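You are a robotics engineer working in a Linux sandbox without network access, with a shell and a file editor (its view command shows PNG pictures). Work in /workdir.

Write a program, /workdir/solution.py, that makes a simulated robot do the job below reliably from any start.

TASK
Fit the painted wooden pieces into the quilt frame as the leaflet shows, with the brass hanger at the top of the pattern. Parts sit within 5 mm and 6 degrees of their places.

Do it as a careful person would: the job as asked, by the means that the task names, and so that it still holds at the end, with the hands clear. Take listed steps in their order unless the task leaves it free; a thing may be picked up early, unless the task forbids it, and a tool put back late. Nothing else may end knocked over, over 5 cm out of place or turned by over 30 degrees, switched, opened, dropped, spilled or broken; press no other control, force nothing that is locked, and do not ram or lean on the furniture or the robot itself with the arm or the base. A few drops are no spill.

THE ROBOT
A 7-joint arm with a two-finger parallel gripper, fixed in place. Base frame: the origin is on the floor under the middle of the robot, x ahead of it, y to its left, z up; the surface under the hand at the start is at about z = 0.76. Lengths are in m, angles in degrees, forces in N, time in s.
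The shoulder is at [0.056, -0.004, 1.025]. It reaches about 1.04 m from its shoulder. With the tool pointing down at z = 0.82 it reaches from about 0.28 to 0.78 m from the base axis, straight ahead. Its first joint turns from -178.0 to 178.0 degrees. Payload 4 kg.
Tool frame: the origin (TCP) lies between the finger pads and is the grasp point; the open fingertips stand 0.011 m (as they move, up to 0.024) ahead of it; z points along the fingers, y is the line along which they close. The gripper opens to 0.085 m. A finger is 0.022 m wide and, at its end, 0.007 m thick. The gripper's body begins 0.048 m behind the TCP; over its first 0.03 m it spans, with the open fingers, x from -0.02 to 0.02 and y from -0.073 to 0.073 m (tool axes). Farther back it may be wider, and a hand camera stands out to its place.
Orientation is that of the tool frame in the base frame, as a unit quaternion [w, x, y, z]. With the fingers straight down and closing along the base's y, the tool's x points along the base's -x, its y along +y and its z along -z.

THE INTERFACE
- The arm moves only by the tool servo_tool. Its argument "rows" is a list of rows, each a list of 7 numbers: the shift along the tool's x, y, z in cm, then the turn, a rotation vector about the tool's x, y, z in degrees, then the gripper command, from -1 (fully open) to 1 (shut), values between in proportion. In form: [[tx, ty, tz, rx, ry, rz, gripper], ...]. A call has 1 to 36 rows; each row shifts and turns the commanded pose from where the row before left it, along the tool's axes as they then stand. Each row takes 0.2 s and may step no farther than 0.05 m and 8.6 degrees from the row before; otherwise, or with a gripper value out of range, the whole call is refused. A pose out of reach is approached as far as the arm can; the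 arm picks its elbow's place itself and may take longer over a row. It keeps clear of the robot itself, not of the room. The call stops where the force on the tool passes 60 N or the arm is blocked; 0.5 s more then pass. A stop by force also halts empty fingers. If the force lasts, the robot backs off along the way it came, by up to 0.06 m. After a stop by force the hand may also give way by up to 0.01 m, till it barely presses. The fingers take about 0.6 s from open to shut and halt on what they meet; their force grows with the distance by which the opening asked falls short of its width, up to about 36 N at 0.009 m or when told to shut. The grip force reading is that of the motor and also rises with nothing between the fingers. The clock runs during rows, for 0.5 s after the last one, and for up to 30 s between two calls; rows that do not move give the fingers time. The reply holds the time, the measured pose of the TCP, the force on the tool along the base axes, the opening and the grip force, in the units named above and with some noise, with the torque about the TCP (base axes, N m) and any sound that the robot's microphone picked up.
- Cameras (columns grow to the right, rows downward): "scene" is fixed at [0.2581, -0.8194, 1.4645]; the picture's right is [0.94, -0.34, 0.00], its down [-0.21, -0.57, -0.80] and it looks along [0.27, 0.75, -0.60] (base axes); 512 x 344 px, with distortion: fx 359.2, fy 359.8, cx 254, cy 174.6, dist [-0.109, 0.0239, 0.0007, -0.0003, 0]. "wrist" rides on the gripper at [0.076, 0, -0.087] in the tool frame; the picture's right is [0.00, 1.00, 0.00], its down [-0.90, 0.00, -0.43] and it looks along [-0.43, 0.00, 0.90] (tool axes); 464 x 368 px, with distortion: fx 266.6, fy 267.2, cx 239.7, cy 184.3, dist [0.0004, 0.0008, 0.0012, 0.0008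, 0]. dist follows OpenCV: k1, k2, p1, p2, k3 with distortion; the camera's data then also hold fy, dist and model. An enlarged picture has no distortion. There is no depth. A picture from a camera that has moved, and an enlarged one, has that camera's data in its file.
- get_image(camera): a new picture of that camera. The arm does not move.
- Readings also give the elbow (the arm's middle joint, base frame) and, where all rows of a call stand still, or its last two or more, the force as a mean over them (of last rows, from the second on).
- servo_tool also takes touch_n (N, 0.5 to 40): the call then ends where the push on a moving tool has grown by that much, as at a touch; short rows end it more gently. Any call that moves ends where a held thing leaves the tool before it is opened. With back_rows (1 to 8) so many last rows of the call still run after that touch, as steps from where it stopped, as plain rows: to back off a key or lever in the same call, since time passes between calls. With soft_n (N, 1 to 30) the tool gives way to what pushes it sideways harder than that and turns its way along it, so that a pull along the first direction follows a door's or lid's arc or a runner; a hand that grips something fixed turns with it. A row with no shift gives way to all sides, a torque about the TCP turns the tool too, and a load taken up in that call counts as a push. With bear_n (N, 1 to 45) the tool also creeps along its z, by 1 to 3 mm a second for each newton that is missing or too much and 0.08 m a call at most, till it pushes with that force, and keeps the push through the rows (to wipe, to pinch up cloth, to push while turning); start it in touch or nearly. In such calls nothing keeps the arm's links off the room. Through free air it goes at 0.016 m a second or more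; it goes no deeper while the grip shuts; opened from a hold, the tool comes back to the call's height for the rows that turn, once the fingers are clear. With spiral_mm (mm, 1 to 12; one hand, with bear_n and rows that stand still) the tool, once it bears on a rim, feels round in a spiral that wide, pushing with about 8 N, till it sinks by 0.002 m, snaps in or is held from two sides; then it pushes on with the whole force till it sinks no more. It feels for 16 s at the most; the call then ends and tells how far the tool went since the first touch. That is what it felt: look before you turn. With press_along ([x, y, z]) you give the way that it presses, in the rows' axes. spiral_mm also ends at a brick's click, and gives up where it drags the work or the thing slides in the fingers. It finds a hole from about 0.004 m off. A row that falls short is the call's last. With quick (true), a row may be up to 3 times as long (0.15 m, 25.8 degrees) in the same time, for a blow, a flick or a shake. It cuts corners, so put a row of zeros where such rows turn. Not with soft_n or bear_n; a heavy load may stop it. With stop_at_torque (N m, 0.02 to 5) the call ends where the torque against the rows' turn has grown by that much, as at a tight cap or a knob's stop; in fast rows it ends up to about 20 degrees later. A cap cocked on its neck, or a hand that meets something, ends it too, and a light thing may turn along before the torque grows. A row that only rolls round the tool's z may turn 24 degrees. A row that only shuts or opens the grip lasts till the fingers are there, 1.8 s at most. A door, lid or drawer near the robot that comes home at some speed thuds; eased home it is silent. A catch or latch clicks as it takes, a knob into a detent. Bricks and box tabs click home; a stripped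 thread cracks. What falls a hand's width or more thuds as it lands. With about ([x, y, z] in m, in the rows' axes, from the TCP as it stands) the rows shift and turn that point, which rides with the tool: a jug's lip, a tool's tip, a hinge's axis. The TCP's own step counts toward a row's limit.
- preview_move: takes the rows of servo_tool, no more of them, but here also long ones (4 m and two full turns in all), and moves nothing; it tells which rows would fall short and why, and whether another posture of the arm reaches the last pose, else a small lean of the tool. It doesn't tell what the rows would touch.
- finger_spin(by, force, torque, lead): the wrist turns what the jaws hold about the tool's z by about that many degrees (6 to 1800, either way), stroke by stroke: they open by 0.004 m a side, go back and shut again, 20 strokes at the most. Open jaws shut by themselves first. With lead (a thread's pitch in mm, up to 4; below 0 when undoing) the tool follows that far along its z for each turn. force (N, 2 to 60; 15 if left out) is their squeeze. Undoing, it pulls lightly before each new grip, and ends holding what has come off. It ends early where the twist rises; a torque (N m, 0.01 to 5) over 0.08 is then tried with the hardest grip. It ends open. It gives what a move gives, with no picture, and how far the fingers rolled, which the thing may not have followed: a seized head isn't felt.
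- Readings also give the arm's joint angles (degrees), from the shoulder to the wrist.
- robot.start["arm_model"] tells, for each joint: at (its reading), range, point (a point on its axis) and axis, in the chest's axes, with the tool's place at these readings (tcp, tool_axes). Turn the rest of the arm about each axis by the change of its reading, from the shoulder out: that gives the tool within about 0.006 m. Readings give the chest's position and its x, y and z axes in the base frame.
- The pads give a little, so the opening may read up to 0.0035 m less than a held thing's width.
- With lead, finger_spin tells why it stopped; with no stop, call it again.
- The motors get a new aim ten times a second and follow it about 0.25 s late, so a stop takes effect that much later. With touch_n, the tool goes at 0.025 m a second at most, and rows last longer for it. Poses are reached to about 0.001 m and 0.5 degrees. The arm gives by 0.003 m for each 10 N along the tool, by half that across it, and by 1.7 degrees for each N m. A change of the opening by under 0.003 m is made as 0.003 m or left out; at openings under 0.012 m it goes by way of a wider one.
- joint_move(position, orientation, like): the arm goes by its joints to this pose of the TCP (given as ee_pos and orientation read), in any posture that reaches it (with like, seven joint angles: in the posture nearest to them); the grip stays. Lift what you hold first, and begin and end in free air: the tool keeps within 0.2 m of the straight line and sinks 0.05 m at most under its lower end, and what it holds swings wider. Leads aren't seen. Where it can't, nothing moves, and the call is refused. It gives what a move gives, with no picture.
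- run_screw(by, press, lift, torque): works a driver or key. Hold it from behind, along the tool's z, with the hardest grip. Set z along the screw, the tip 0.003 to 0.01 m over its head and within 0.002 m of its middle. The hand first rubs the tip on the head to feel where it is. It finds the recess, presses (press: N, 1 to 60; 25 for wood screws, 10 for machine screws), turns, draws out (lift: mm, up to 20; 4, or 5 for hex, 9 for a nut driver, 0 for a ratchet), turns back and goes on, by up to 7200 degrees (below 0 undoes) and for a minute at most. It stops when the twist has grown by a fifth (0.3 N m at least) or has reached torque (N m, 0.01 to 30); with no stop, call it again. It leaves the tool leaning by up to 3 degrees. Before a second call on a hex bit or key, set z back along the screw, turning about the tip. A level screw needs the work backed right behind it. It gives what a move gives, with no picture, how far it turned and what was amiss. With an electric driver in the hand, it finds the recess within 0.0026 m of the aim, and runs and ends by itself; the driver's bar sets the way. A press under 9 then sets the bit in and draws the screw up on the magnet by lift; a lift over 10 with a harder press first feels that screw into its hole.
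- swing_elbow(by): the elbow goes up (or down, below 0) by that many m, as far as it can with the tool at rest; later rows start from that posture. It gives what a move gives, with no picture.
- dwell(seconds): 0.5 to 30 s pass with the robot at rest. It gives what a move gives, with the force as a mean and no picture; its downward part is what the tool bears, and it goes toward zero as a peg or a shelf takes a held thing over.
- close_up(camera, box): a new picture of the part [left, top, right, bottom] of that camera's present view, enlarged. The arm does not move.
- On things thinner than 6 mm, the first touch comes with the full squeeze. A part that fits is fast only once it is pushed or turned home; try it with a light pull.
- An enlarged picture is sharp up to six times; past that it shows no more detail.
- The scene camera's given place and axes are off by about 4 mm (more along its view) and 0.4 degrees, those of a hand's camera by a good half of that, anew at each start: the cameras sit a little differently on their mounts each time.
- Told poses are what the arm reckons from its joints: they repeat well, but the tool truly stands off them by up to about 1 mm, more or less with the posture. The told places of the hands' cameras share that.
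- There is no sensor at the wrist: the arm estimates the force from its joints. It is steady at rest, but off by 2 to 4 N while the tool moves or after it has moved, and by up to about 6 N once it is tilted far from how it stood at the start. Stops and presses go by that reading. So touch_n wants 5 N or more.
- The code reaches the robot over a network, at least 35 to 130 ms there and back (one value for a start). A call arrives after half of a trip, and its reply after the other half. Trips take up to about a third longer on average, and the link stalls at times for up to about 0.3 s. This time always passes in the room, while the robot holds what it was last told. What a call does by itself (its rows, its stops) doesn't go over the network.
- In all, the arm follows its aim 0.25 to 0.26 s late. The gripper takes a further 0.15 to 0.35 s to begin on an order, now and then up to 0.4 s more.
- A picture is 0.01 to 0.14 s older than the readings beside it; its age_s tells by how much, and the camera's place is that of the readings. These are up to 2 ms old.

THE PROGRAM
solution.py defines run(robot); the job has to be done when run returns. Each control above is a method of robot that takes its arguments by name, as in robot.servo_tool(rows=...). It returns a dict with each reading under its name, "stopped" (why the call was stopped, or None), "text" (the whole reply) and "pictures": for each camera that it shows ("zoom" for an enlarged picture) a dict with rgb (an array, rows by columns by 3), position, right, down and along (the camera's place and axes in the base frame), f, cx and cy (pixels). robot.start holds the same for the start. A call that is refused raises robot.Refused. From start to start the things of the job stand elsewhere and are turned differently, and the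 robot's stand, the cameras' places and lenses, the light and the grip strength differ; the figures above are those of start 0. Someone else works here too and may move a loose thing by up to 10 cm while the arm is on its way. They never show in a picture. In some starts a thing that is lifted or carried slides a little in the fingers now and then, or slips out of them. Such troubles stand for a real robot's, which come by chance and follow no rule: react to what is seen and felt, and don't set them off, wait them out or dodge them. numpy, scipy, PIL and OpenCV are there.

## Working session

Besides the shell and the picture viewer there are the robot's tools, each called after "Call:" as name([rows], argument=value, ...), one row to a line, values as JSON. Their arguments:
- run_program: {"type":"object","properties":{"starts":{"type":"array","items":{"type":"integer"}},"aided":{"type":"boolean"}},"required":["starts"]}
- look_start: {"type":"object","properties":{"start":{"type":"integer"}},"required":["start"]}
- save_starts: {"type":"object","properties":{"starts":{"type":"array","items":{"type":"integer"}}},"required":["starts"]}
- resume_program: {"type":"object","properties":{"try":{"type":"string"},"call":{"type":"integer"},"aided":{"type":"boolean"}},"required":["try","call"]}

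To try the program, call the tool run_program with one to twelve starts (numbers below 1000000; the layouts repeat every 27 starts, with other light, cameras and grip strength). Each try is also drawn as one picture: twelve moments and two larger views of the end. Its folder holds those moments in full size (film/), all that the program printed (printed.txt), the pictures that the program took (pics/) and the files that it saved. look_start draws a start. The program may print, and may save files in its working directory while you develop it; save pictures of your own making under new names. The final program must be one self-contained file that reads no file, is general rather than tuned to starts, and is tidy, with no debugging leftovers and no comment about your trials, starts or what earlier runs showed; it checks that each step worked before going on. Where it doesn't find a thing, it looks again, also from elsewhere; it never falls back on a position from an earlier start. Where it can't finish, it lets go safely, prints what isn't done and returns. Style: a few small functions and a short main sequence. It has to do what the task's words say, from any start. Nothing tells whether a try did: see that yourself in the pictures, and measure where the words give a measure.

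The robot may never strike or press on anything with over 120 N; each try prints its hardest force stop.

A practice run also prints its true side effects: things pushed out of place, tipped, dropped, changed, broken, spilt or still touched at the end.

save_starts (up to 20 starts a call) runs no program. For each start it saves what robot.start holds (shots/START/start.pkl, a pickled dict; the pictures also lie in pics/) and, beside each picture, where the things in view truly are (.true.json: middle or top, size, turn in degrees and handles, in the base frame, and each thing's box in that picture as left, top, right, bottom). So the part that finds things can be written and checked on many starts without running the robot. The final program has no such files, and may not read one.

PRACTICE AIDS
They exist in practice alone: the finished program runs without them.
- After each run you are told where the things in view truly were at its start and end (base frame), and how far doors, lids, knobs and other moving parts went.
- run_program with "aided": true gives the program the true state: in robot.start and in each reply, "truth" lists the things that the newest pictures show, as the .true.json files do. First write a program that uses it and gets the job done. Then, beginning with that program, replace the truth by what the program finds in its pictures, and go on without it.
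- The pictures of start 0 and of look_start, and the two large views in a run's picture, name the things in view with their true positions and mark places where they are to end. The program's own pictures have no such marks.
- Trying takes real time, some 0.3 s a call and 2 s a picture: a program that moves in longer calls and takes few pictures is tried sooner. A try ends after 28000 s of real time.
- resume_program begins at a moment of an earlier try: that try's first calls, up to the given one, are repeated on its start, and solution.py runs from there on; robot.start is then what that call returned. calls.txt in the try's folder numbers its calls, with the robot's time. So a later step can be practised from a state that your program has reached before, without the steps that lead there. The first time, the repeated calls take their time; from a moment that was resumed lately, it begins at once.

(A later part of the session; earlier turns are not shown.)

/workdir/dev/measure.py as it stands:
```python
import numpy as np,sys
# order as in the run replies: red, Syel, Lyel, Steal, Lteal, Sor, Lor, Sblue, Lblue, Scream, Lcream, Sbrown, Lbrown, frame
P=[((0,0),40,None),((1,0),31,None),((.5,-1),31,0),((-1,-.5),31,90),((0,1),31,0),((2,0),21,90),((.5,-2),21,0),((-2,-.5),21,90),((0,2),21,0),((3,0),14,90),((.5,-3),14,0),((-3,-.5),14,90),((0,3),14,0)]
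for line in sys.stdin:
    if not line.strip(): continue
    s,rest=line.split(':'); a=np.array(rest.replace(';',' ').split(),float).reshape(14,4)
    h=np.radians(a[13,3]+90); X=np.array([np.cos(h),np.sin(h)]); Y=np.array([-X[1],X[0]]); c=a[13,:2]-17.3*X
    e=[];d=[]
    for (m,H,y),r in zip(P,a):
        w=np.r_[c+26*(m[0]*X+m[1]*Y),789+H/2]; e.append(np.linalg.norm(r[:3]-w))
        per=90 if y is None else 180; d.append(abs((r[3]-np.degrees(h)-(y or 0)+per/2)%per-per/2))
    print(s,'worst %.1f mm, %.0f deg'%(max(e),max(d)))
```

Call:
run_program(starts=[213,214,215,216,217,218,219,220,221,222,236,237], aided=false)

```text
start 213: the program ran to its end; ended at 921 s after 596 calls; force stops 0; side effects: none; picture: runs/028_start213/film.png
truly, at the start (base frame, m): red center block middle [0.579, -0.17, 0.792], turned 83.0 degrees; short yellow strip middle [0.733, 0.44, 0.787], turned 2.0 degrees; long yellow strip middle [0.68, -0.198, 0.787], turned 24.0 degrees; short teal strip middle [0.483, 0.492, 0.787], turned 163.0 degrees; long teal strip middle [0.662, -0.305, 0.773], turned 162.0 degrees; short orange strip middle [0.47, -0.126, 0.77], turned 101.0 degrees; long orange strip middle [0.593, -0.071, 0.782], turned -88.0 degrees; short blue strip middle [0.538, -0.187, 0.782], turned -88.0 degrees; long blue strip middle [0.709, -0.079, 0.782], turned -88.0 degrees; short cream strip middle [0.642, -0.054, 0.779], turned -81.0 degrees; long cream strip middle [0.666, 0.489, 0.779], turned 2.0 degrees; short brown strip middle [0.764, -0.087, 0.779], turned -88.0 degrees; long brown strip middle [0.593, 0.436, 0.779], turned 2.0 degrees; expired member card middle [0.616, -0.418, 0.76], turned -83.0 degrees; blunt pencil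 middle [0.523, -0.482, 0.764], turned -89.0 degrees; blunt pencil middle [0.545, -0.481, 0.764], turned -88.0 degrees
truly, at the end (base frame, m): red center block middle [0.623, 0.287, 0.809], turned 92.0 degrees; short yellow strip middle [0.649, 0.288, 0.804], turned 91.0 degrees; long yellow strip middle [0.634, 0.261, 0.804], turned 2.0 degrees; short teal strip middle [0.595, 0.275, 0.804], turned -88.0 degrees; long teal strip middle [0.62, 0.314, 0.804], turned -178.0 degrees; short orange strip middle [0.675, 0.288, 0.799], turned -88.0 degrees; long orange strip middle [0.636, 0.235, 0.799], turned 2.0 degrees; short blue strip middle [0.569, 0.274, 0.799], turned 92.0 degrees; long blue strip middle [0.62, 0.34, 0.799], turned 2.0 degrees; short cream strip middle [0.7, 0.289, 0.796], turned 92.0 degrees; long cream strip middle [0.637, 0.209, 0.796], turned 2.0 degrees; short brown strip middle [0.544, 0.272, 0.796], turned 92.0 degrees; long brown strip middle [0.619, 0.366, 0.796], turned 2.0 degrees; quilt frame middle [0.639, 0.288, 0.783], turned -88.0 degrees; grey project board middle [0.636, 0.117, 0.766], turned -88.0 degrees; leaflet middle [0.922, 0.281, 0.893], turned -85.0 degrees
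truly, parts that move: coin tube rack slides from 0 (shut) to 40 (open) mm: -0 at the start, -0 to -0 on the way, -0 at the end; stapler arm turns from 0 (shut) to 12 (open) degrees: -0 at the start, -0 to -0 on the way, -0 at the end; coin sorter crank turns from 0 (shut) to 360 (open) degrees: -0 at the start, -0 to -0 on the way, -0 at the end; top right desk drawer slides from 0 (shut) to 297 (open) mm: 0 at the start, 0 to 0 on the way, 0 at the end
long yellow strip: it has slipped out of the fingers
All pieces are in place.

start 214: the program ran to its end; ended at 791 s after 541 calls; force stops 0; side effects: none; picture: runs/028_start214/film.png
truly, at the start (base frame, m): red center block middle [0.67, -0.02, 0.792], turned 5.0 degrees; short yellow strip middle [0.764, 0.477, 0.787], turned -94.0 degrees; long yellow strip middle [0.703, -0.261, 0.787], turned 33.0 degrees; short teal strip middle [0.432, 0.495, 0.775], turned -42.0 degrees; long teal strip middle [0.625, -0.198, 0.787], turned -85.0 degrees; short orange strip middle [0.479, -0.103, 0.777], turned 148.0 degrees; long orange strip middle [0.614, -0.071, 0.782], turned -85.0 degrees; short blue strip middle [0.541, -0.188, 0.782], turned -2.0 degrees; long blue strip middle [0.731, -0.073, 0.782], turned -85.0 degrees; short cream strip middle [0.678, -0.134, 0.779], turned -85.0 degrees; long cream strip middle [0.656, 0.492, 0.779], turned 5.0 degrees; short brown strip middle [0.794, -0.16, 0.779], turned -97.0 degrees; long brown strip middle [0.586, 0.435, 0.779], turned 5.0 degrees
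truly, at the end (base frame, m): red center block middle [0.624, 0.288, 0.809], turned 5.0 degrees; short yellow strip middle [0.651, 0.29, 0.804], turned 4.0 degrees; long yellow strip middle [0.638, 0.262, 0.804], turned 5.0 degrees; short teal strip middle [0.598, 0.274, 0.804], turned -85.0 degrees; long teal strip middle [0.621, 0.315, 0.804], turned 5.0 degrees; short orange strip middle [0.677, 0.291, 0.799], turned -85.0 degrees; long orange strip middle [0.64, 0.236, 0.799], turned 5.0 degrees; short blue strip middle [0.572, 0.272, 0.799], turned 95.0 degrees; long blue strip middle [0.619, 0.34, 0.799], turned 5.0 degrees; short cream strip middle [0.702, 0.294, 0.796], turned 95.0 degrees; long cream strip middle [0.643, 0.211, 0.796], turned 5.0 degrees; short brown strip middle [0.547, 0.269, 0.796], turned 95.0 degrees; long brown strip middle [0.617, 0.366, 0.796], turned 5.0 degrees; quilt frame middle [0.641, 0.289, 0.783], turned -85.0 degrees; grey project board middle [0.646, 0.119, 0.766], turned -85.0 degrees; leaflet middle [0.922, 0.265, 0.893], turned -83.0 degrees
truly, parts that move: coin tube rack slides from 0 (shut) to 40 (open) mm: -0 at the start, -0 to -0 on the way, -0 at the end; coin sorter crank turns from 0 (shut) to 360 (open) degrees: -0 at the start, -0 to -0 on the way, -0 at the end; top right desk drawer slides from 0 (shut) to 297 (open) mm: 0 at the start, 0 to 0 on the way, 0 at the end; stapler arm turns from 0 (shut) to 12 (open) degrees: -0 at the start, -0 to -0 on the way, -0 at the end
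long cream strip: it has slipped out of the fingers
All pieces are in place.

start 215: the program ran to its end; ended at 925 s after 589 calls; force stops 0; side effects: none; picture: runs/028_start215/film.png
truly, at the start (base frame, m): red center block middle [0.338, -0.558, 0.792], turned -54.0 degrees; short yellow strip middle [0.757, -0.194, 0.773], turned 47.0 degrees; long yellow strip middle [0.202, -0.771, 0.787], turned -44.0 degrees; short teal strip middle [0.57, -0.098, 0.775], turned -165.0 degrees; long teal strip middle [0.164, -0.627, 0.787], turned -140.0 degrees; short orange strip middle [0.156, -0.463, 0.777], turned -40.0 degrees; long orange strip middle [0.262, -0.546, 0.782], turned -140.0 degrees; short blue strip middle [0.137, -0.574, 0.782], turned -140.0 degrees; long blue strip middle [0.327, -0.643, 0.782], turned -140.0 degrees; short cream strip middle [0.246, -0.634, 0.779], turned -140.0 degrees; long cream strip middle [0.801, -0.296, 0.778], turned 114.0 degrees; short brown strip middle [0.354, -0.691, 0.779], turned -140.0 degrees; long brown strip middle [0.662, -0.234, 0.779], turned -50.0 degrees; grey project board middle [0.437, -0.464, 0.766], turned -140.0 degrees
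truly, at the end (base frame, m): red center block middle [0.563, -0.35, 0.809], turned -50.0 degrees; short yellow strip middle [0.579, -0.37, 0.804], turned 130.0 degrees; long yellow strip middle [0.549, -0.375, 0.804], turned -50.0 degrees; short teal strip middle [0.536, -0.335, 0.804], turned -141.0 degrees; long teal strip middle [0.583, -0.331, 0.804], turned -51.0 degrees; short orange strip middle [0.595, -0.391, 0.799], turned 39.0 degrees; long orange strip middle [0.53, -0.392, 0.799], turned -51.0 degrees; short blue strip middle [0.52, -0.316, 0.799], turned 39.0 degrees; long blue strip middle [0.603, -0.315, 0.799], turned -51.0 degrees; short cream strip middle [0.612, -0.41, 0.796], turned 39.0 degrees; long cream strip middle [0.51, -0.409, 0.796], turned 129.0 degrees; short brown strip middle [0.503, -0.296, 0.796], turned -141.0 degrees; long brown strip middle [0.623, -0.299, 0.796], turned -51.0 degrees; quilt frame middle [0.573, -0.362, 0.783], turned -141.0 degrees; grey project board middle [0.437, -0.464, 0.766], turned -140.0 degrees; leaflet middle [0.698, -0.596, 0.893], turned -141.0 degrees
truly, parts that move: coin tube rack slides from 0 (shut) to 40 (open) mm: -0 at the start, -0 to -0 on the way, -0 at the end; coin sorter crank turns from 0 (shut) to 360 (open) degrees: -0 at the start, -0 to -0 on the way, -0 at the end; stapler arm turns from 0 (shut) to 12 (open) degrees: -0 at the start, -0 to -0 on the way, -0 at the end; top right desk drawer slides from 0 (shut) to 297 (open) mm: 0 at the start, 0 to 0 on the way, 0 at the end
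short brown strip: it no longer lies where it was seen
short teal strip: it has slipped out of the fingers
All pieces are in place.

start 216: the program ran to its end; ended at 837 s after 558 calls; force stops 0; side effects: none; picture: runs/028_start216/film.png
truly, at the start (base frame, m): red center block middle [0.694, -0.437, 0.773], turned -9.0 degrees; short yellow strip middle [0.734, 0.306, 0.787], turned -5.0 degrees; long yellow strip middle [0.557, -0.154, 0.787], turned 143.0 degrees; short teal strip middle [0.444, 0.404, 0.775], turned -76.0 degrees; long teal strip middle [0.644, -0.328, 0.787], turned -90.0 degrees; short orange strip middle [0.481, -0.168, 0.782], turned -95.0 degrees; long orange strip middle [0.454, -0.375, 0.782], turned -131.0 degrees; short blue strip middle [0.398, -0.245, 0.773], turned 83.0 degrees; long blue strip middle [0.652, -0.207, 0.782], turned -95.0 degrees; short cream strip middle [0.589, -0.259, 0.779], turned -95.0 degrees; long cream strip middle [0.673, 0.362, 0.779], turned -5.0 degrees; short brown strip middle [0.705, -0.221, 0.779], turned -95.0 degrees; long brown strip middle [0.594, 0.318, 0.779], turned -5.0 degrees; quilt frame middle [0.624, 0.165, 0.783], turned -95.0 degrees; grey project board middle [0.601, -0.004, 0.766], turned -95.0 degrees
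truly, at the end (base frame, m): red center block middle [0.609, 0.167, 0.809], turned -5.0 degrees; short yellow strip middle [0.634, 0.164, 0.804], turned 85.0 degrees; long yellow strip middle [0.617, 0.139, 0.804], turned 175.0 degrees; short teal strip middle [0.579, 0.157, 0.804], turned -95.0 degrees; long teal strip middle [0.609, 0.194, 0.804], turned -5.0 degrees; short orange strip middle [0.66, 0.161, 0.799], turned 85.0 degrees; long orange strip middle [0.616, 0.113, 0.799], turned -5.0 degrees; short blue strip middle [0.554, 0.159, 0.799], turned -95.0 degrees; long blue strip middle [0.611, 0.219, 0.799], turned -5.0 degrees; short cream strip middle [0.685, 0.159, 0.796], turned 85.0 degrees; long cream strip middle [0.613, 0.087, 0.796], turned -5.0 degrees; short brown strip middle [0.528, 0.161, 0.796], turned -95.0 degrees; long brown strip middle [0.614, 0.245, 0.796], turned -5.0 degrees; quilt frame middle [0.624, 0.165, 0.783], turned -95.0 degrees; grey project board middle [0.601, -0.004, 0.766], turned -95.0 degrees; leaflet middle [0.892, 0.112, 0.893], turned -92.0 degrees
truly, parts that move: coin tube rack slides from 0 (shut) to 40 (open) mm: -0 at the start, -0 to -0 on the way, -0 at the end; stapler arm turns from 0 (shut) to 12 (open) degrees: -0 at the start, -0 to -0 on the way, -0 at the end; coin sorter crank turns from 0 (shut) to 360 (open) degrees: -0 at the start, -0 to -0 on the way, -0 at the end
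short blue strip: it has slipped out of the fingers
All pieces are in place.

start 217: the program ran to its end; ended at 897 s after 601 calls; force stops 0; side effects: none; picture: runs/028_start217/film.png
truly, at the start (base frame, m): red center block middle [0.524, -0.209, 0.792], turned 142.0 degrees; short yellow strip middle [0.728, 0.491, 0.787], turned 0.0 degrees; long yellow strip middle [0.667, -0.228, 0.783], turned -142.0 degrees; short teal strip middle [0.452, 0.452, 0.782], turned 37.0 degrees; long teal strip middle [0.762, -0.187, 0.787], turned 64.0 degrees; short orange strip middle [0.434, -0.017, 0.77], turned -61.0 degrees; long orange strip middle [0.574, -0.016, 0.782], turned -90.0 degrees; short blue strip middle [0.439, -0.11, 0.778], turned -159.0 degrees; long blue strip middle [0.69, -0.027, 0.782], turned -90.0 degrees; short cream strip middle [0.632, -0.084, 0.779], turned -90.0 degrees; long cream strip middle [0.663, 0.542, 0.779], turned 0.0 degrees; short brown strip middle [0.744, -0.037, 0.779], turned -90.0 degrees; long brown strip middle [0.588, 0.491, 0.779], turned 0.0 degrees; grey project board middle [0.622, 0.171, 0.766], turned -90.0 degrees; quilt frame middle [0.631, 0.341, 0.783], turned -90.0 degrees
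truly, at the end (base frame, m): red center block middle [0.614, 0.341, 0.809], turned 180.0 degrees; short yellow strip middle [0.64, 0.341, 0.804], turned 90.0 degrees; long yellow strip middle [0.625, 0.314, 0.804], turned 180.0 degrees; short teal strip middle [0.586, 0.329, 0.804], turned 90.0 degrees; long teal strip middle [0.612, 0.368, 0.804], turned 180.0 degrees; short orange strip middle [0.666, 0.34, 0.799], turned 90.0 degrees; long orange strip middle [0.626, 0.288, 0.799], turned 0.0 degrees; short blue strip middle [0.561, 0.329, 0.799], turned -90.0 degrees; long blue strip middle [0.613, 0.394, 0.799], turned 0.0 degrees; short cream strip middle [0.692, 0.34, 0.796], turned 90.0 degrees; long cream strip middle [0.626, 0.263, 0.796], turned 0.0 degrees; short brown strip middle [0.535, 0.328, 0.796], turned 90.0 degrees; long brown strip middle [0.613, 0.419, 0.796], turned 0.0 degrees; quilt frame middle [0.63, 0.341, 0.783], turned -90.0 degrees; grey project board middle [0.622, 0.171, 0.766], turned -90.0 degrees; leaflet middle [0.902, 0.3, 0.893], turned -91.0 degrees
truly, parts that move: coin tube rack slides from 0 (shut) to 40 (open) mm: -0 at the start, -0 to -0 on the way, -0 at the end; coin sorter crank turns from 0 (shut) to 360 (open) degrees: -0 at the start, -0 to -0 on the way, -0 at the end; top right desk drawer slides from 0 (shut) to 297 (open) mm: 0 at the start, 0 to 0 on the way, 0 at the end
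All pieces are in place.

start 218: the program ran to its end; ended at 866 s after 564 calls; force stops 0; side effects: none; picture: runs/028_start218/film.png
truly, at the start (base frame, m): red center block middle [0.688, -0.17, 0.792], turned -22.0 degrees; short yellow strip middle [0.741, 0.578, 0.773], turned -170.0 degrees; long yellow strip middle [0.641, -0.265, 0.773], turned -16.0 degrees; short teal strip middle [0.498, 0.589, 0.775], turned 93.0 degrees; long teal strip middle [0.536, -0.228, 0.787], turned 85.0 degrees; short orange strip middle [0.486, -0.059, 0.782], turned 8.0 degrees; long orange strip middle [0.552, -0.031, 0.782], turned -90.0 degrees; short blue strip middle [0.471, -0.128, 0.782], turned 157.0 degrees; long blue strip middle [0.668, -0.043, 0.782], turned -90.0 degrees; short cream strip middle [0.606, -0.122, 0.779], turned 77.0 degrees; long cream strip middle [0.644, 0.526, 0.779], turned 0.0 degrees; short brown strip middle [0.722, -0.053, 0.779], turned -90.0 degrees; long brown strip middle [0.569, 0.476, 0.779], turned 0.0 degrees; quilt frame middle [0.611, 0.326, 0.783], turned -90.0 degrees
truly, at the end (base frame, m): red center block middle [0.595, 0.327, 0.809], turned 0.0 degrees; short yellow strip middle [0.621, 0.326, 0.804], turned 90.0 degrees; long yellow strip middle [0.605, 0.299, 0.804], turned 180.0 degrees; short teal strip middle [0.567, 0.315, 0.804], turned 90.0 degrees; long teal strip middle [0.593, 0.353, 0.804], turned 180.0 degrees; short orange strip middle [0.647, 0.324, 0.799], turned 90.0 degrees; long orange strip middle [0.606, 0.273, 0.799], turned 0.0 degrees; short blue strip middle [0.541, 0.314, 0.799], turned -90.0 degrees; long blue strip middle [0.594, 0.379, 0.799],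 turned 0.0 degrees; short cream strip middle [0.672, 0.325, 0.796], turned 90.0 degrees; long cream strip middle [0.606, 0.248, 0.796], turned 0.0 degrees; short brown strip middle [0.516, 0.314, 0.796], turned 90.0 degrees; long brown strip middle [0.594, 0.404, 0.796], turned 0.0 degrees; quilt frame middle [0.611, 0.326, 0.783], turned -90.0 degrees; grey project board middle [0.601, 0.156, 0.766], turned -90.0 degrees; leaflet middle [0.88, 0.287, 0.893], turned -88.0 degrees
truly, parts that move: coin tube rack slides from 0 (shut) to 40 (open) mm: -0 at the start, -0 to -0 on the way, -0 at the end; coin sorter crank turns from 0 (shut) to 360 (open) degrees: -0 at the start, -0 to -0 on the way, -0 at the end; stapler arm turns from 0 (shut) to 12 (open) degrees: -0 at the start, -0 to -0 on the way, -0 at the end
All pieces are in place.

start 219: the program ran to its end; ended at 1192 s after 757 calls; force stops 0; side effects: none; picture: runs/028_start219/film.png
truly, at the start (base frame, m): red center block middle [0.388, -0.544, 0.792], turned -86.0 degrees; short yellow strip middle [0.818, -0.285, 0.773], turned 48.0 degrees; long yellow strip middle [0.314, -0.73, 0.787], turned -129.0 degrees; short teal strip middle [0.657, -0.017, 0.775], turned -17.0 degrees; long teal strip middle [0.254, -0.796, 0.773], turned 153.0 degrees; short orange strip middle [0.272, -0.504, 0.782], turned -129.0 degrees; long orange strip middle [0.136, -0.657, 0.782], turned -91.0 degrees; short blue strip middle [0.164, -0.515, 0.77], turned 42.0 degrees; long blue strip middle [0.393, -0.631, 0.782], turned -129.0 degrees; short cream strip middle [0.312, -0.639, 0.779], turned -129.0 degrees; long cream strip middle [0.726, -0.169, 0.779], turned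 -39.0 degrees; short brown strip middle [0.429, -0.672, 0.779], turned -129.0 degrees; long brown strip middle [0.636, -0.162, 0.779], turned -39.0 degrees; quilt frame middle [0.576, -0.306, 0.783], turned -129.0 degrees; grey project board middle [0.463, -0.434, 0.766], turned -129.0 degrees; leaflet middle [0.731, -0.513, 0.893], turned -129.0 degrees
truly, at the end (base frame, m): red center block middle [0.563, -0.296, 0.809], turned -38.0 degrees; short yellow strip middle [0.583, -0.312, 0.804], turned 142.0 degrees; long yellow strip middle [0.554, -0.324, 0.804], turned -39.0 degrees; short teal strip middle [0.533, -0.288, 0.804], turned 51.0 degrees; long teal strip middle [0.578, -0.273, 0.804], turned -39.0 degrees; short orange strip middle [0.603, -0.329, 0.799], turned 51.0 degrees; long orange strip middle [0.539, -0.344, 0.799], turned -39.0 degrees; short blue strip middle [0.513, -0.272, 0.799], turned -129.0 degrees; long blue strip middle [0.594, -0.253, 0.799], turned -39.0 degrees; short cream strip middle [0.623, -0.345, 0.796], turned 51.0 degrees; long cream strip middle [0.523, -0.364, 0.796], turned -39.0 degrees; short brown strip middle [0.493, -0.256, 0.796], turned 51.0 degrees; long brown strip middle [0.611, -0.234, 0.796], turned -39.0 degrees; quilt frame middle [0.575, -0.306, 0.783], turned -129.0 degrees; grey project board middle [0.463, -0.434, 0.766], turned -129.0 degrees; leaflet middle [0.731, -0.513, 0.893], turned -129.0 degrees
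truly, parts that move: coin tube rack slides from 0 (shut) to 40 (open) mm: -0 at the start, -0 to -0 on the way, -0 at the end; stapler arm turns from 0 (shut) to 12 (open) degrees: -0 at the start, -0 to -0 on the way, -0 at the end; coin sorter crank turns from 0 (shut) to 360 (open) degrees: -0 at the start, -0 to -0 on the way, -0 at the end; top right desk drawer slides from 0 (shut) to 297 (open) mm: 0 at the start, 0 to 0 on the way, 0 at the end
long cream strip: it no longer lies where it was seen
short cream strip: it has slipped out of the fingers
short cream strip: it has slipped out of the fingers
short blue strip: it has slipped out of the fingers
short blue strip: it has slipped out of the fingers
short orange strip: it has slipped out of the fingers
long teal strip: it has slipped out of the fingers
long teal strip: stopped in row 19: the held thing left the tool; the commanded pose is now the measured one
long teal strip: it has slipped out of the fingers
All pieces are in place.

start 220: the program ran to its end; ended at 759 s after 510 calls; force stops 0; side effects: none; picture: runs/028_start220/film.png
truly, at the start (base frame, m): red center block middle [0.767, -0.226, 0.792], turned -163.0 degrees; short yellow strip middle [0.693, 0.472, 0.787], turned 3.0 degrees; long yellow strip middle [0.692, -0.245, 0.784], turned -87.0 degrees; short teal strip middle [0.439, 0.568, 0.775], turned -123.0 degrees; long teal strip middle [0.535, -0.191, 0.787], turned -167.0 degrees; short orange strip middle [0.507, -0.032, 0.782], turned -87.0 degrees; long orange strip middle [0.566, -0.042, 0.782], turned -87.0 degrees; short blue strip middle [0.418, -0.139, 0.77], turned -32.0 degrees; long blue strip middle [0.669, -0.026, 0.782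], turned -61.0 degrees; short cream strip middle [0.631, -0.175, 0.779], turned -91.0 degrees; long cream strip middle [0.625, 0.52, 0.779], turned 3.0 degrees; short brown strip middle [0.737, -0.054, 0.779], turned -87.0 degrees; long brown strip middle [0.553, 0.465, 0.779], turned 3.0 degrees; quilt frame middle [0.604, 0.317, 0.783], turned -87.0 degrees; grey project board middle [0.604, 0.147, 0.766], turned -87.0 degrees
truly, at the end (base frame, m): red center block middle [0.587, 0.317, 0.809], turned -87.0 degrees; short yellow strip middle [0.613, 0.319, 0.804], turned 93.0 degrees; long yellow strip middle [0.599, 0.29, 0.804], turned 3.0 degrees; short teal strip middle [0.559, 0.302, 0.804], turned -87.0 degrees; long teal strip middle [0.583, 0.344, 0.804], turned -177.0 degrees; short orange strip middle [0.639, 0.318, 0.799], turned 93.0 degrees; long orange strip middle [0.602, 0.265, 0.799], turned 3.0 degrees; short blue strip middle [0.534, 0.301, 0.799], turned 93.0 degrees; long blue strip middle [0.583, 0.369, 0.799], turned 3.0 degrees; short cream strip middle [0.664, 0.32, 0.796], turned 93.0 degrees; long cream strip middle [0.603, 0.239, 0.796], turned 3.0 degrees; short brown strip middle [0.508, 0.3, 0.796], turned 93.0 degrees; long brown strip middle [0.582, 0.395, 0.796], turned 3.0 degrees; quilt frame middle [0.603, 0.318, 0.783], turned -87.0 degrees; grey project board middle [0.604, 0.147, 0.766], turned -87.0 degrees; leaflet middle [0.87, 0.29, 0.893], turned -88.0 degrees
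truly, parts that move: coin tube rack slides from 0 (shut) to 40 (open) mm: -0 at the start, -0 to -0 on the way, -0 at the end; coin sorter crank turns from 0 (shut) to 360 (open) degrees: -0 at the start, -0 to -0 on the way, -0 at the end
All pieces are in place.

start 221: the program ran to its end; ended at 1061 s after 670 calls; force stops 0; side effects: none; picture: runs/028_start221/film.png
truly, at the start (base frame, m): red center block middle [0.831, -0.384, 0.773], turned 101.0 degrees; short yellow strip middle [0.801, 0.38, 0.787], turned 179.0 degrees; long yellow strip middle [0.703, -0.325, 0.787], turned -91.0 degrees; short teal strip middle [0.527, 0.426, 0.775], turned 22.0 degrees; long teal strip middle [0.595, -0.37, 0.787], turned 155.0 degrees; short orange strip middle [0.533, -0.169, 0.782], turned -91.0 degrees; long orange strip middle [0.622, -0.162, 0.782], turned -53.0 degrees; short blue strip middle [0.444, -0.228, 0.777], turned 141.0 degrees; long blue strip middle [0.706, -0.198, 0.782], turned -91.0 degrees; short cream strip middle [0.572, -0.295, 0.779], turned 6.0 degrees; long cream strip middle [0.618, 0.369, 0.779], turned 174.0 degrees; short brown strip middle [0.76, -0.209, 0.779], turned -91.0 degrees; long brown strip middle [0.617, 0.323, 0.779], turned -1.0 degrees; quilt frame middle [0.656, 0.172, 0.783], turned -91.0 degrees; grey project board middle [0.643, 0.002, 0.766], turned -91.0 degrees
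truly, at the end (base frame, m): red center block middle [0.639, 0.173, 0.809], turned -91.0 degrees; short yellow strip middle [0.666, 0.172, 0.804], turned 178.0 degrees; long yellow strip middle [0.649, 0.145, 0.804], turned -2.0 degrees; short teal strip middle [0.611, 0.161, 0.804], turned 89.0 degrees; long teal strip middle [0.638, 0.2, 0.804], turned 179.0 degrees; short orange strip middle [0.691, 0.17, 0.799], turned 89.0 degrees; long orange strip middle [0.65, 0.119, 0.799], turned -1.0 degrees; short blue strip middle [0.586, 0.162, 0.799], turned -91.0 degrees; long blue strip middle [0.639, 0.225, 0.799], turned -1.0 degrees; short cream strip middle [0.717, 0.171, 0.796], turned 89.0 degrees; long cream strip middle [0.649, 0.094, 0.796], turned 179.0 degrees; short brown strip middle [0.56, 0.162, 0.796], turned 89.0 degrees; long brown strip middle [0.64, 0.251, 0.796], turned -1.0 degrees; quilt frame middle [0.656, 0.172, 0.783], turned -91.0 degrees; grey project board middle [0.643, 0.002, 0.766], turned -91.0 degrees; leaflet middle [0.918, 0.109, 0.893], turned -91.0 degrees
truly, parts that move: coin tube rack slides from 0 (shut) to 40 (open) mm: -0 at the start, -0 to -0 on the way, -0 at the end; coin sorter crank turns from 0 (shut) to 360 (open) degrees: -0 at the start, -0 to -0 on the way, -0 at the end; stapler arm turns from 0 (shut) to 12 (open) degrees: -0 at the start, -0 to -0 on the way, -0 at the end
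short yellow strip: it has slipped out of the fingers
short yellow strip: it has slipped out of the fingers
short yellow strip: it has slipped out of the fingers
All pieces are in place.

start 222: the program ran to its end; ended at 1018 s after 666 calls; force stops 0; side effects: none; picture: runs/028_start222/film.png
truly, at the start (base frame, m): red center block middle [0.79, -0.348, 0.773], turned 111.0 degrees; short yellow strip middle [0.768, 0.425, 0.773], turned 10.0 degrees; long yellow strip middle [0.648, -0.16, 0.787], turned -34.0 degrees; short teal strip middle [0.441, 0.448, 0.783], turned 139.0 degrees; long teal strip middle [0.606, -0.252, 0.787], turned -84.0 degrees; short orange strip middle [0.454, -0.25, 0.77], turned -42.0 degrees; long orange strip middle [0.552, -0.16, 0.782], turned 9.0 degrees; short blue strip middle [0.547, -0.245, 0.782], turned -84.0 degrees; long blue strip middle [0.709, -0.124, 0.782], turned -84.0 degrees; short cream strip middle [0.661, -0.306, 0.779], turned 103.0 degrees; long cream strip middle [0.62, 0.439, 0.779], turned 6.0 degrees; short brown strip middle [0.776, -0.168, 0.779], turned -85.0 degrees; long brown strip middle [0.551, 0.38, 0.779], turned 6.0 degrees; grey project board middle [0.619, 0.066, 0.766], turned -84.0 degrees; quilt frame middle [0.61, 0.235, 0.783], turned -84.0 degrees
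truly, at the end (base frame, m): red center block middle [0.594, 0.235, 0.809], turned -84.0 degrees; short yellow strip middle [0.619, 0.239, 0.804], turned 6.0 degrees; long yellow strip middle [0.607, 0.209, 0.804], turned 6.0 degrees; short teal strip middle [0.567, 0.219, 0.804], turned -84.0 degrees; long teal strip middle [0.588, 0.262, 0.804], turned 6.0 degrees; short orange strip middle [0.645, 0.24, 0.799], turned 96.0 degrees; long orange strip middle [0.611, 0.184, 0.799], turned 6.0 degrees; short blue strip middle [0.541, 0.217, 0.799], turned 96.0 degrees; long blue strip middle [0.587, 0.287, 0.799], turned 6.0 degrees; short cream strip middle [0.671, 0.243, 0.796], turned -84.0 degrees; long cream strip middle [0.613, 0.158, 0.796], turned 6.0 degrees; short brown strip middle [0.516, 0.214, 0.796], turned 96.0 degrees; long brown strip middle [0.584, 0.313, 0.796], turned 6.0 degrees; quilt frame middle [0.609, 0.236, 0.783], turned -84.0 degrees; grey project board middle [0.619, 0.066, 0.766], turned -84.0 degrees; leaflet middle [0.866, 0.198, 0.893], turned -84.0 degrees
truly, parts that move: coin tube rack slides from 0 (shut) to 40 (open) mm: -0 at the start, -0 to -0 on the way, -0 at the end; stapler arm turns from 0 (shut) to 12 (open) degrees: -0 at the start, -0 to -0 on the way, -0 at the end; coin sorter crank turns from 0 (shut) to 360 (open) degrees: -0 at the start, -0 to -0 on the way, -0 at the end
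short blue strip: it keeps catching at its place
long orange strip: it no longer lies where it was seen
short orange strip: it has slipped out of the fingers
All pieces are in place.

start 236: the program ran to its end; ended at 819 s after 517 calls; force stops 0; side effects: none; picture: runs/028_start236/film.png
truly, at the start (base frame, m): red center block middle [0.82, -0.275, 0.773], turned -10.0 degrees; short yellow strip middle [0.672, 0.438, 0.787], turned 5.0 degrees; long yellow strip middle [0.693, -0.208, 0.787], turned -85.0 degrees; short teal strip middle [0.388, 0.484, 0.775], turned 23.0 degrees; long teal strip middle [0.583, -0.2, 0.787], turned -97.0 degrees; short orange strip middle [0.506, -0.073, 0.782], turned -85.0 degrees; long orange strip middle [0.603, -0.032, 0.782], turned -123.0 degrees; short blue strip middle [0.42, -0.19, 0.77], turned 55.0 degrees; long blue strip middle [0.681, -0.081, 0.782], turned -85.0 degrees; short cream strip middle [0.637, -0.187, 0.779], turned 100.0 degrees; long cream strip middle [0.551, 0.525, 0.767], turned -175.0 degrees; short brown strip middle [0.736, -0.086, 0.779], turned -85.0 degrees; long brown strip middle [0.532, 0.425, 0.779], turned 5.0 degrees; quilt frame middle [0.589, 0.28, 0.783], turned -85.0 degrees; grey project board middle [0.595, 0.11, 0.766], turned -85.0 degrees
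truly, at the end (base frame, m): red center block middle [0.572, 0.279, 0.809], turned 95.0 degrees; short yellow strip middle [0.598, 0.28, 0.804], turned 95.0 degrees; long yellow strip middle [0.585, 0.252, 0.804], turned 5.0 degrees; short teal strip middle [0.545, 0.264, 0.804], turned 95.0 degrees; long teal strip middle [0.567, 0.305, 0.804], turned 5.0 degrees; short orange strip middle [0.624, 0.282, 0.799], turned 95.0 degrees; long orange strip middle [0.588, 0.227, 0.799], turned -175.0 degrees; short blue strip middle [0.52, 0.26, 0.799], turned 95.0 degrees; long blue strip middle [0.565, 0.331, 0.799], turned 5.0 degrees; short cream strip middle [0.649, 0.285, 0.796], turned -85.0 degrees; long cream strip middle [0.591, 0.201, 0.796], turned -175.0 degrees; short brown strip middle [0.494, 0.258, 0.796], turned 95.0 degrees; long brown strip middle [0.563, 0.356, 0.796], turned 5.0 degrees; quilt frame middle [0.588, 0.28, 0.783], turned -85.0 degrees; grey project board middle [0.595, 0.11, 0.766], turned -85.0 degrees; leaflet middle [0.862, 0.241, 0.893], turned -85.0 degrees
truly, parts that move: coin tube rack slides from 0 (shut) to 40 (open) mm: -0 at the start, -0 to -0 on the way, -0 at the end; stapler arm turns from 0 (shut) to 12 (open) degrees: -0 at the start, -0 to -0 on the way, -0 at the end; coin sorter crank turns from 0 (shut) to 360 (open) degrees: -0 at the start, -0 to -0 on the way, -0 at the end
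All pieces are in place.

start 237: the program ran to its end; ended at 891 s after 594 calls; force stops 0; side effects: none; picture: runs/028_start237/film.png
truly, at the start (base frame, m): red center block middle [0.621, -0.38, 0.792], turned 70.0 degrees; short yellow strip middle [0.731, 0.316, 0.787], turned -2.0 degrees; long yellow strip middle [0.687, -0.311, 0.787], turned 74.0 degrees; short teal strip middle [0.423, 0.343, 0.775], turned 30.0 degrees; long teal strip middle [0.463, -0.419, 0.773], turned -9.0 degrees; short orange strip middle [0.405, -0.3, 0.77], turned -19.0 degrees; long orange strip middle [0.558, -0.185, 0.782], turned -92.0 degrees; short blue strip middle [0.496, -0.281, 0.782], turned 90.0 degrees; long blue strip middle [0.565, -0.319, 0.782], turned -89.0 degrees; short cream strip middle [0.614, -0.255, 0.779], turned -92.0 degrees; long cream strip middle [0.668, 0.369, 0.779], turned -2.0 degrees; short brown strip middle [0.724, -0.142, 0.779], turned -84.0 degrees; long brown strip middle [0.591, 0.321, 0.779], turned -2.0 degrees
truly, at the end (base frame, m): red center block middle [0.612, 0.171, 0.809], turned 88.0 degrees; short yellow strip middle [0.638, 0.17, 0.804], turned 88.0 degrees; long yellow strip middle [0.622, 0.143, 0.804], turned 178.0 degrees; short teal strip middle [0.584, 0.16, 0.804], turned 88.0 degrees; long teal strip middle [0.611, 0.198, 0.804], turned 178.0 degrees; short orange strip middle [0.664, 0.167, 0.799], turned -92.0 degrees; long orange strip middle [0.622, 0.117, 0.799], turned -2.0 degrees; short blue strip middle [0.558, 0.16, 0.799], turned -92.0 degrees; long blue strip middle [0.612, 0.223, 0.799], turned -2.0 degrees; short cream strip middle [0.69, 0.167, 0.796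], turned 88.0 degrees; long cream strip middle [0.621, 0.092, 0.796], turned -2.0 degrees; short brown strip middle [0.533, 0.161, 0.796], turned -92.0 degrees; long brown strip middle [0.614, 0.249, 0.796], turned -2.0 degrees; quilt frame middle [0.628, 0.17, 0.783], turned -92.0 degrees; grey project board middle [0.613, 0.0, 0.766], turned -92.0 degrees; leaflet middle [0.895, 0.106, 0.893], turned -93.0 degrees
truly, parts that move: coin tube rack slides from 0 (shut) to 40 (open) mm: -0 at the start, -0 to -0 on the way, -0 at the end; stapler arm turns from 0 (shut) to 12 (open) degrees: -0 at the start, -0 to -0 on the way, -0 at the end; coin sorter crank turns from 0 (shut) to 360 (open) degrees: -0 at the start, -0 to -0 on the way, -0 at the end; top right desk drawer slides from 0 (shut) to 297 (open) mm: 0 at the start, 0 to 0 on the way, 0 at the end
short brown strip: it has slipped out of the fingers
short orange strip: it has slipped out of the fingers
long teal strip: it no longer lies where it was seen
red center block: it isn't seen at its place
All pieces are in place.
```

```bash
cd /workdir; cp solution.py dev/solution_028.py; python3 dev/measure.py <<'EOF'
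213: 623 287 809 92; 649 288 804 91; 634 261 804 2; 595 275 804 -88; 620 314 804 -178; 675 288 799 -88; 636 235 799 2; 569 274 799 92; 620 340 799 2; 700 289 796 92; 637 209 796 2; 544 272 796 92; 619 366 796 2; 639 288 783 -88
214: 624 288 809 5; 651 290 804 4; 638 262 804 5; 598 274 804 -85; 621 315 804 5; 677 291 799 -85; 640 236 799 5; 572 272 799 95; 619 340 799 5; 702 294 796 95; 643 211 796 5; 547 269 796 95; 617 366 796 5; 641 289 783 -85
215: 563 -350 809 -50; 579 -370 804 130; 549 -375 804 -50; 536 -335 804 -141; 583 -331 804 -51; 595 -391 799 39; 530 -392 799 -51; 520 -316 799 39; 603 -315 799 -51; 612 -410 796 39; 510 -409 796 129; 503 -296 796 -141; 623 -299 796 -51; 573 -362 783 -141
216: 609 167 809 -5; 634 164 804 85; 617 139 804 175; 579 157 804 -95; 609 194 804 -5; 660 161 799 85; 616 113 799 -5; 554 159 799 -95; 611 219 799 -5; 685 159 796 85; 613 87 796 -5; 528 161 796 -95; 614 245 796 -5; 624 165 783 -95
217: 614 341 809 180; 640 341 804 90; 625 314 804 180; 586 329 804 90; 612 368 804 180; 666 340 799 90; 626 288 799 0; 561 329 799 -90; 613 394 799 0; 692 340 796 90; 626 263 796 0; 535 328 796 90; 613 419 796 0; 630 341 783 -90
218: 595 327 809 0; 621 326 804 90; 605 299 804 180; 567 315 804 90; 593 353 804 180; 647 324 799 90; 606 273 799 0; 541 314 799 -90; 594 379 799 0; 672 325 796 90; 606 248 796 0; 516 314 796 90; 594 404 796 0; 611 326 783 -90
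219: 563 -296 809 -38; 583 -312 804 142; 554 -324 804 -39; 533 -288 804 51; 578 -273 804 -39; 603 -329 799 51; 539 -344 799 -39; 513 -272 799 -129; 594 -253 799 -39; 623 -345 796 51; 523 -364 796 -39; 493 -256 796 51; 611 -234 796 -39; 575 -306 783 -129
220: 587 317 809 -87; 613 319 804 93; 599 290 804 3; 559 302 804 -87; 583 344 804 -177; 639 318 799 93; 602 265 799 3; 534 301 799 93; 583 369 799 3; 664 320 796 93; 603 239 796 3; 508 300 796 93; 582 395 796 3; 603 318 783 -87
221: 639 173 809 -91; 666 172 804 178; 649 145 804 -2; 611 161 804 89; 638 200 804 179; 691 170 799 89; 650 119 799 -1; 586 162 799 -91; 639 225 799 -1; 717 171 796 89; 649 94 796 179; 560 162 796 89; 640 251 796 -1; 656 172 783 -91
222: 594 235 809 -84; 619 239 804 6; 607 209 804 6; 567 219 804 -84; 588 262 804 6; 645 240 799 96; 611 184 799 6; 541 217 799 96; 587 287 799 6; 671 243 796 -84; 613 158 796 6; 516 214 796 96; 584 313 796 6; 609 236 783 -84
236: 572 279 809 95; 598 280 804 95; 585 252 804 5; 545 264 804 95; 567 305 804 5; 624 282 799 95; 588 227 799 -175; 520 260 799 95; 565 331 799 5; 649 285 796 -85; 591 201 796 -175; 494 258 796 95; 563 356 796 5; 588 280 783 -85
237: 612 171 809 88; 638 170 804 88; 622 143 804 178; 584 160 804 88; 611 198 804 178; 664 167 799 -92; 622 117 799 -2; 558 160 799 -92; 612 223 799 -2; 690 167 796 88; 621 92 796 -2; 533 161 796 -92; 614 249 796 -2; 628 170 783 -92
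EOF
cmp solution.py runs/028_start213/solution.py && echo same; cat runs/028_*/printed.txt | sed 's/^[a-z ]*\(strip\|block\): //' | sort | uniq -c; grep -l "slipped\|left the tool" runs/028_*/printed.txt | wc -l; grep -nE "open\(|imread|imwrite|pickle|truth" solution.py
```

```text
213 worst 2.0 mm, 1 deg
214 worst 2.3 mm, 1 deg
215 worst 2.1 mm, 1 deg
216 worst 2.3 mm, 0 deg
217 worst 1.7 mm, 0 deg
218 worst 2.4 mm, 0 deg
219 worst 2.0 mm, 1 deg
220 worst 2.3 mm, 0 deg
221 worst 2.5 mm, 1 deg
222 worst 2.5 mm, 0 deg
236 worst 2.0 mm, 0 deg
237 worst 2.3 mm, 0 deg
same
     12 All pieces are in place.
     17 it has slipped out of the fingers
      1 it isn't seen at its place
      1 it keeps catching at its place
      4 it no longer lies where it was seen
      1 stopped in row 19: the held thing left the tool; the commanded pose is now the measured one
8
```

View /workdir/runs/028_start219/film.png

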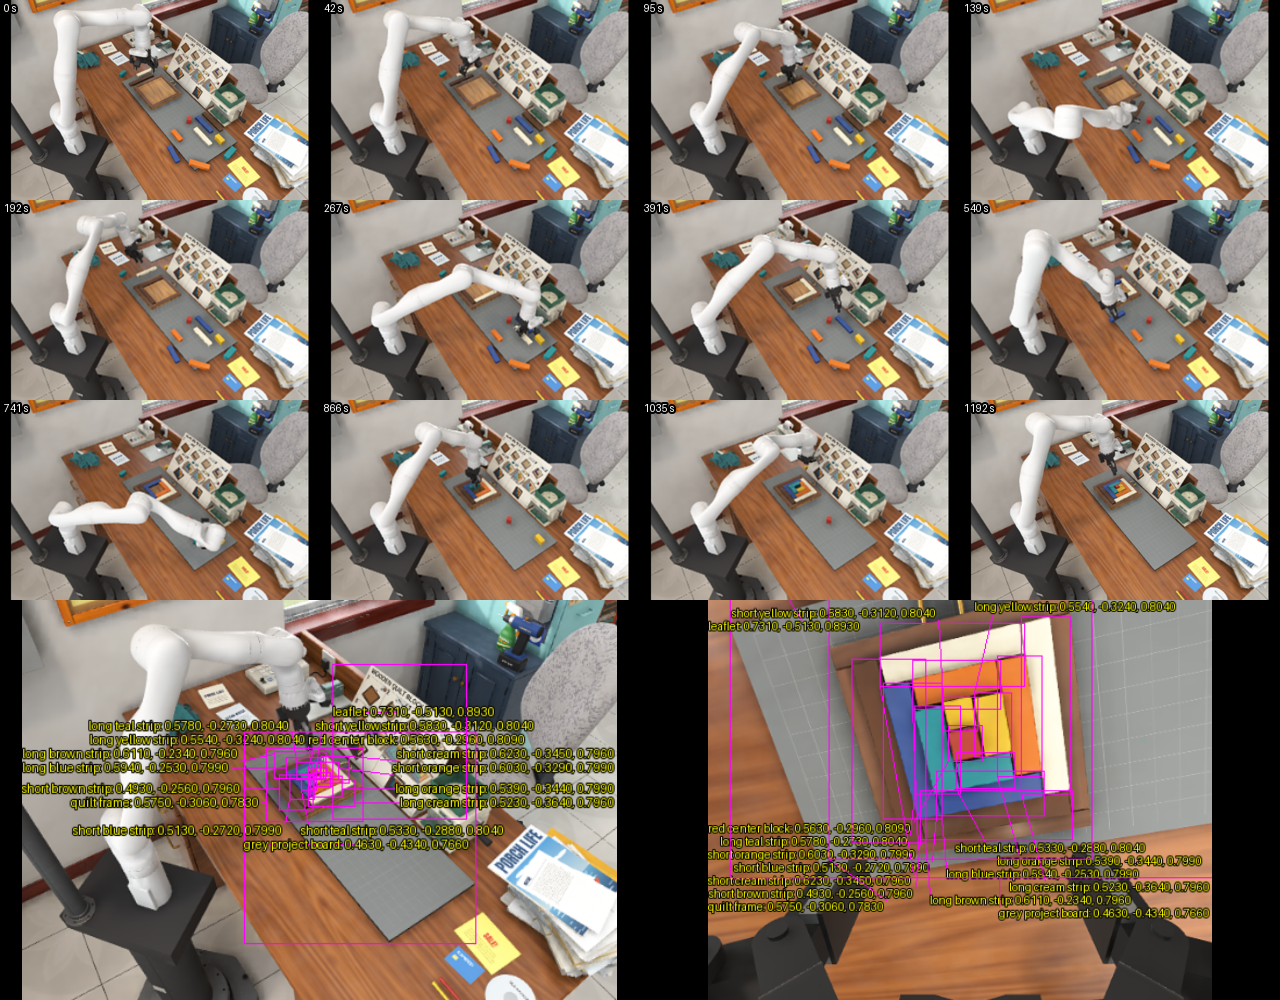

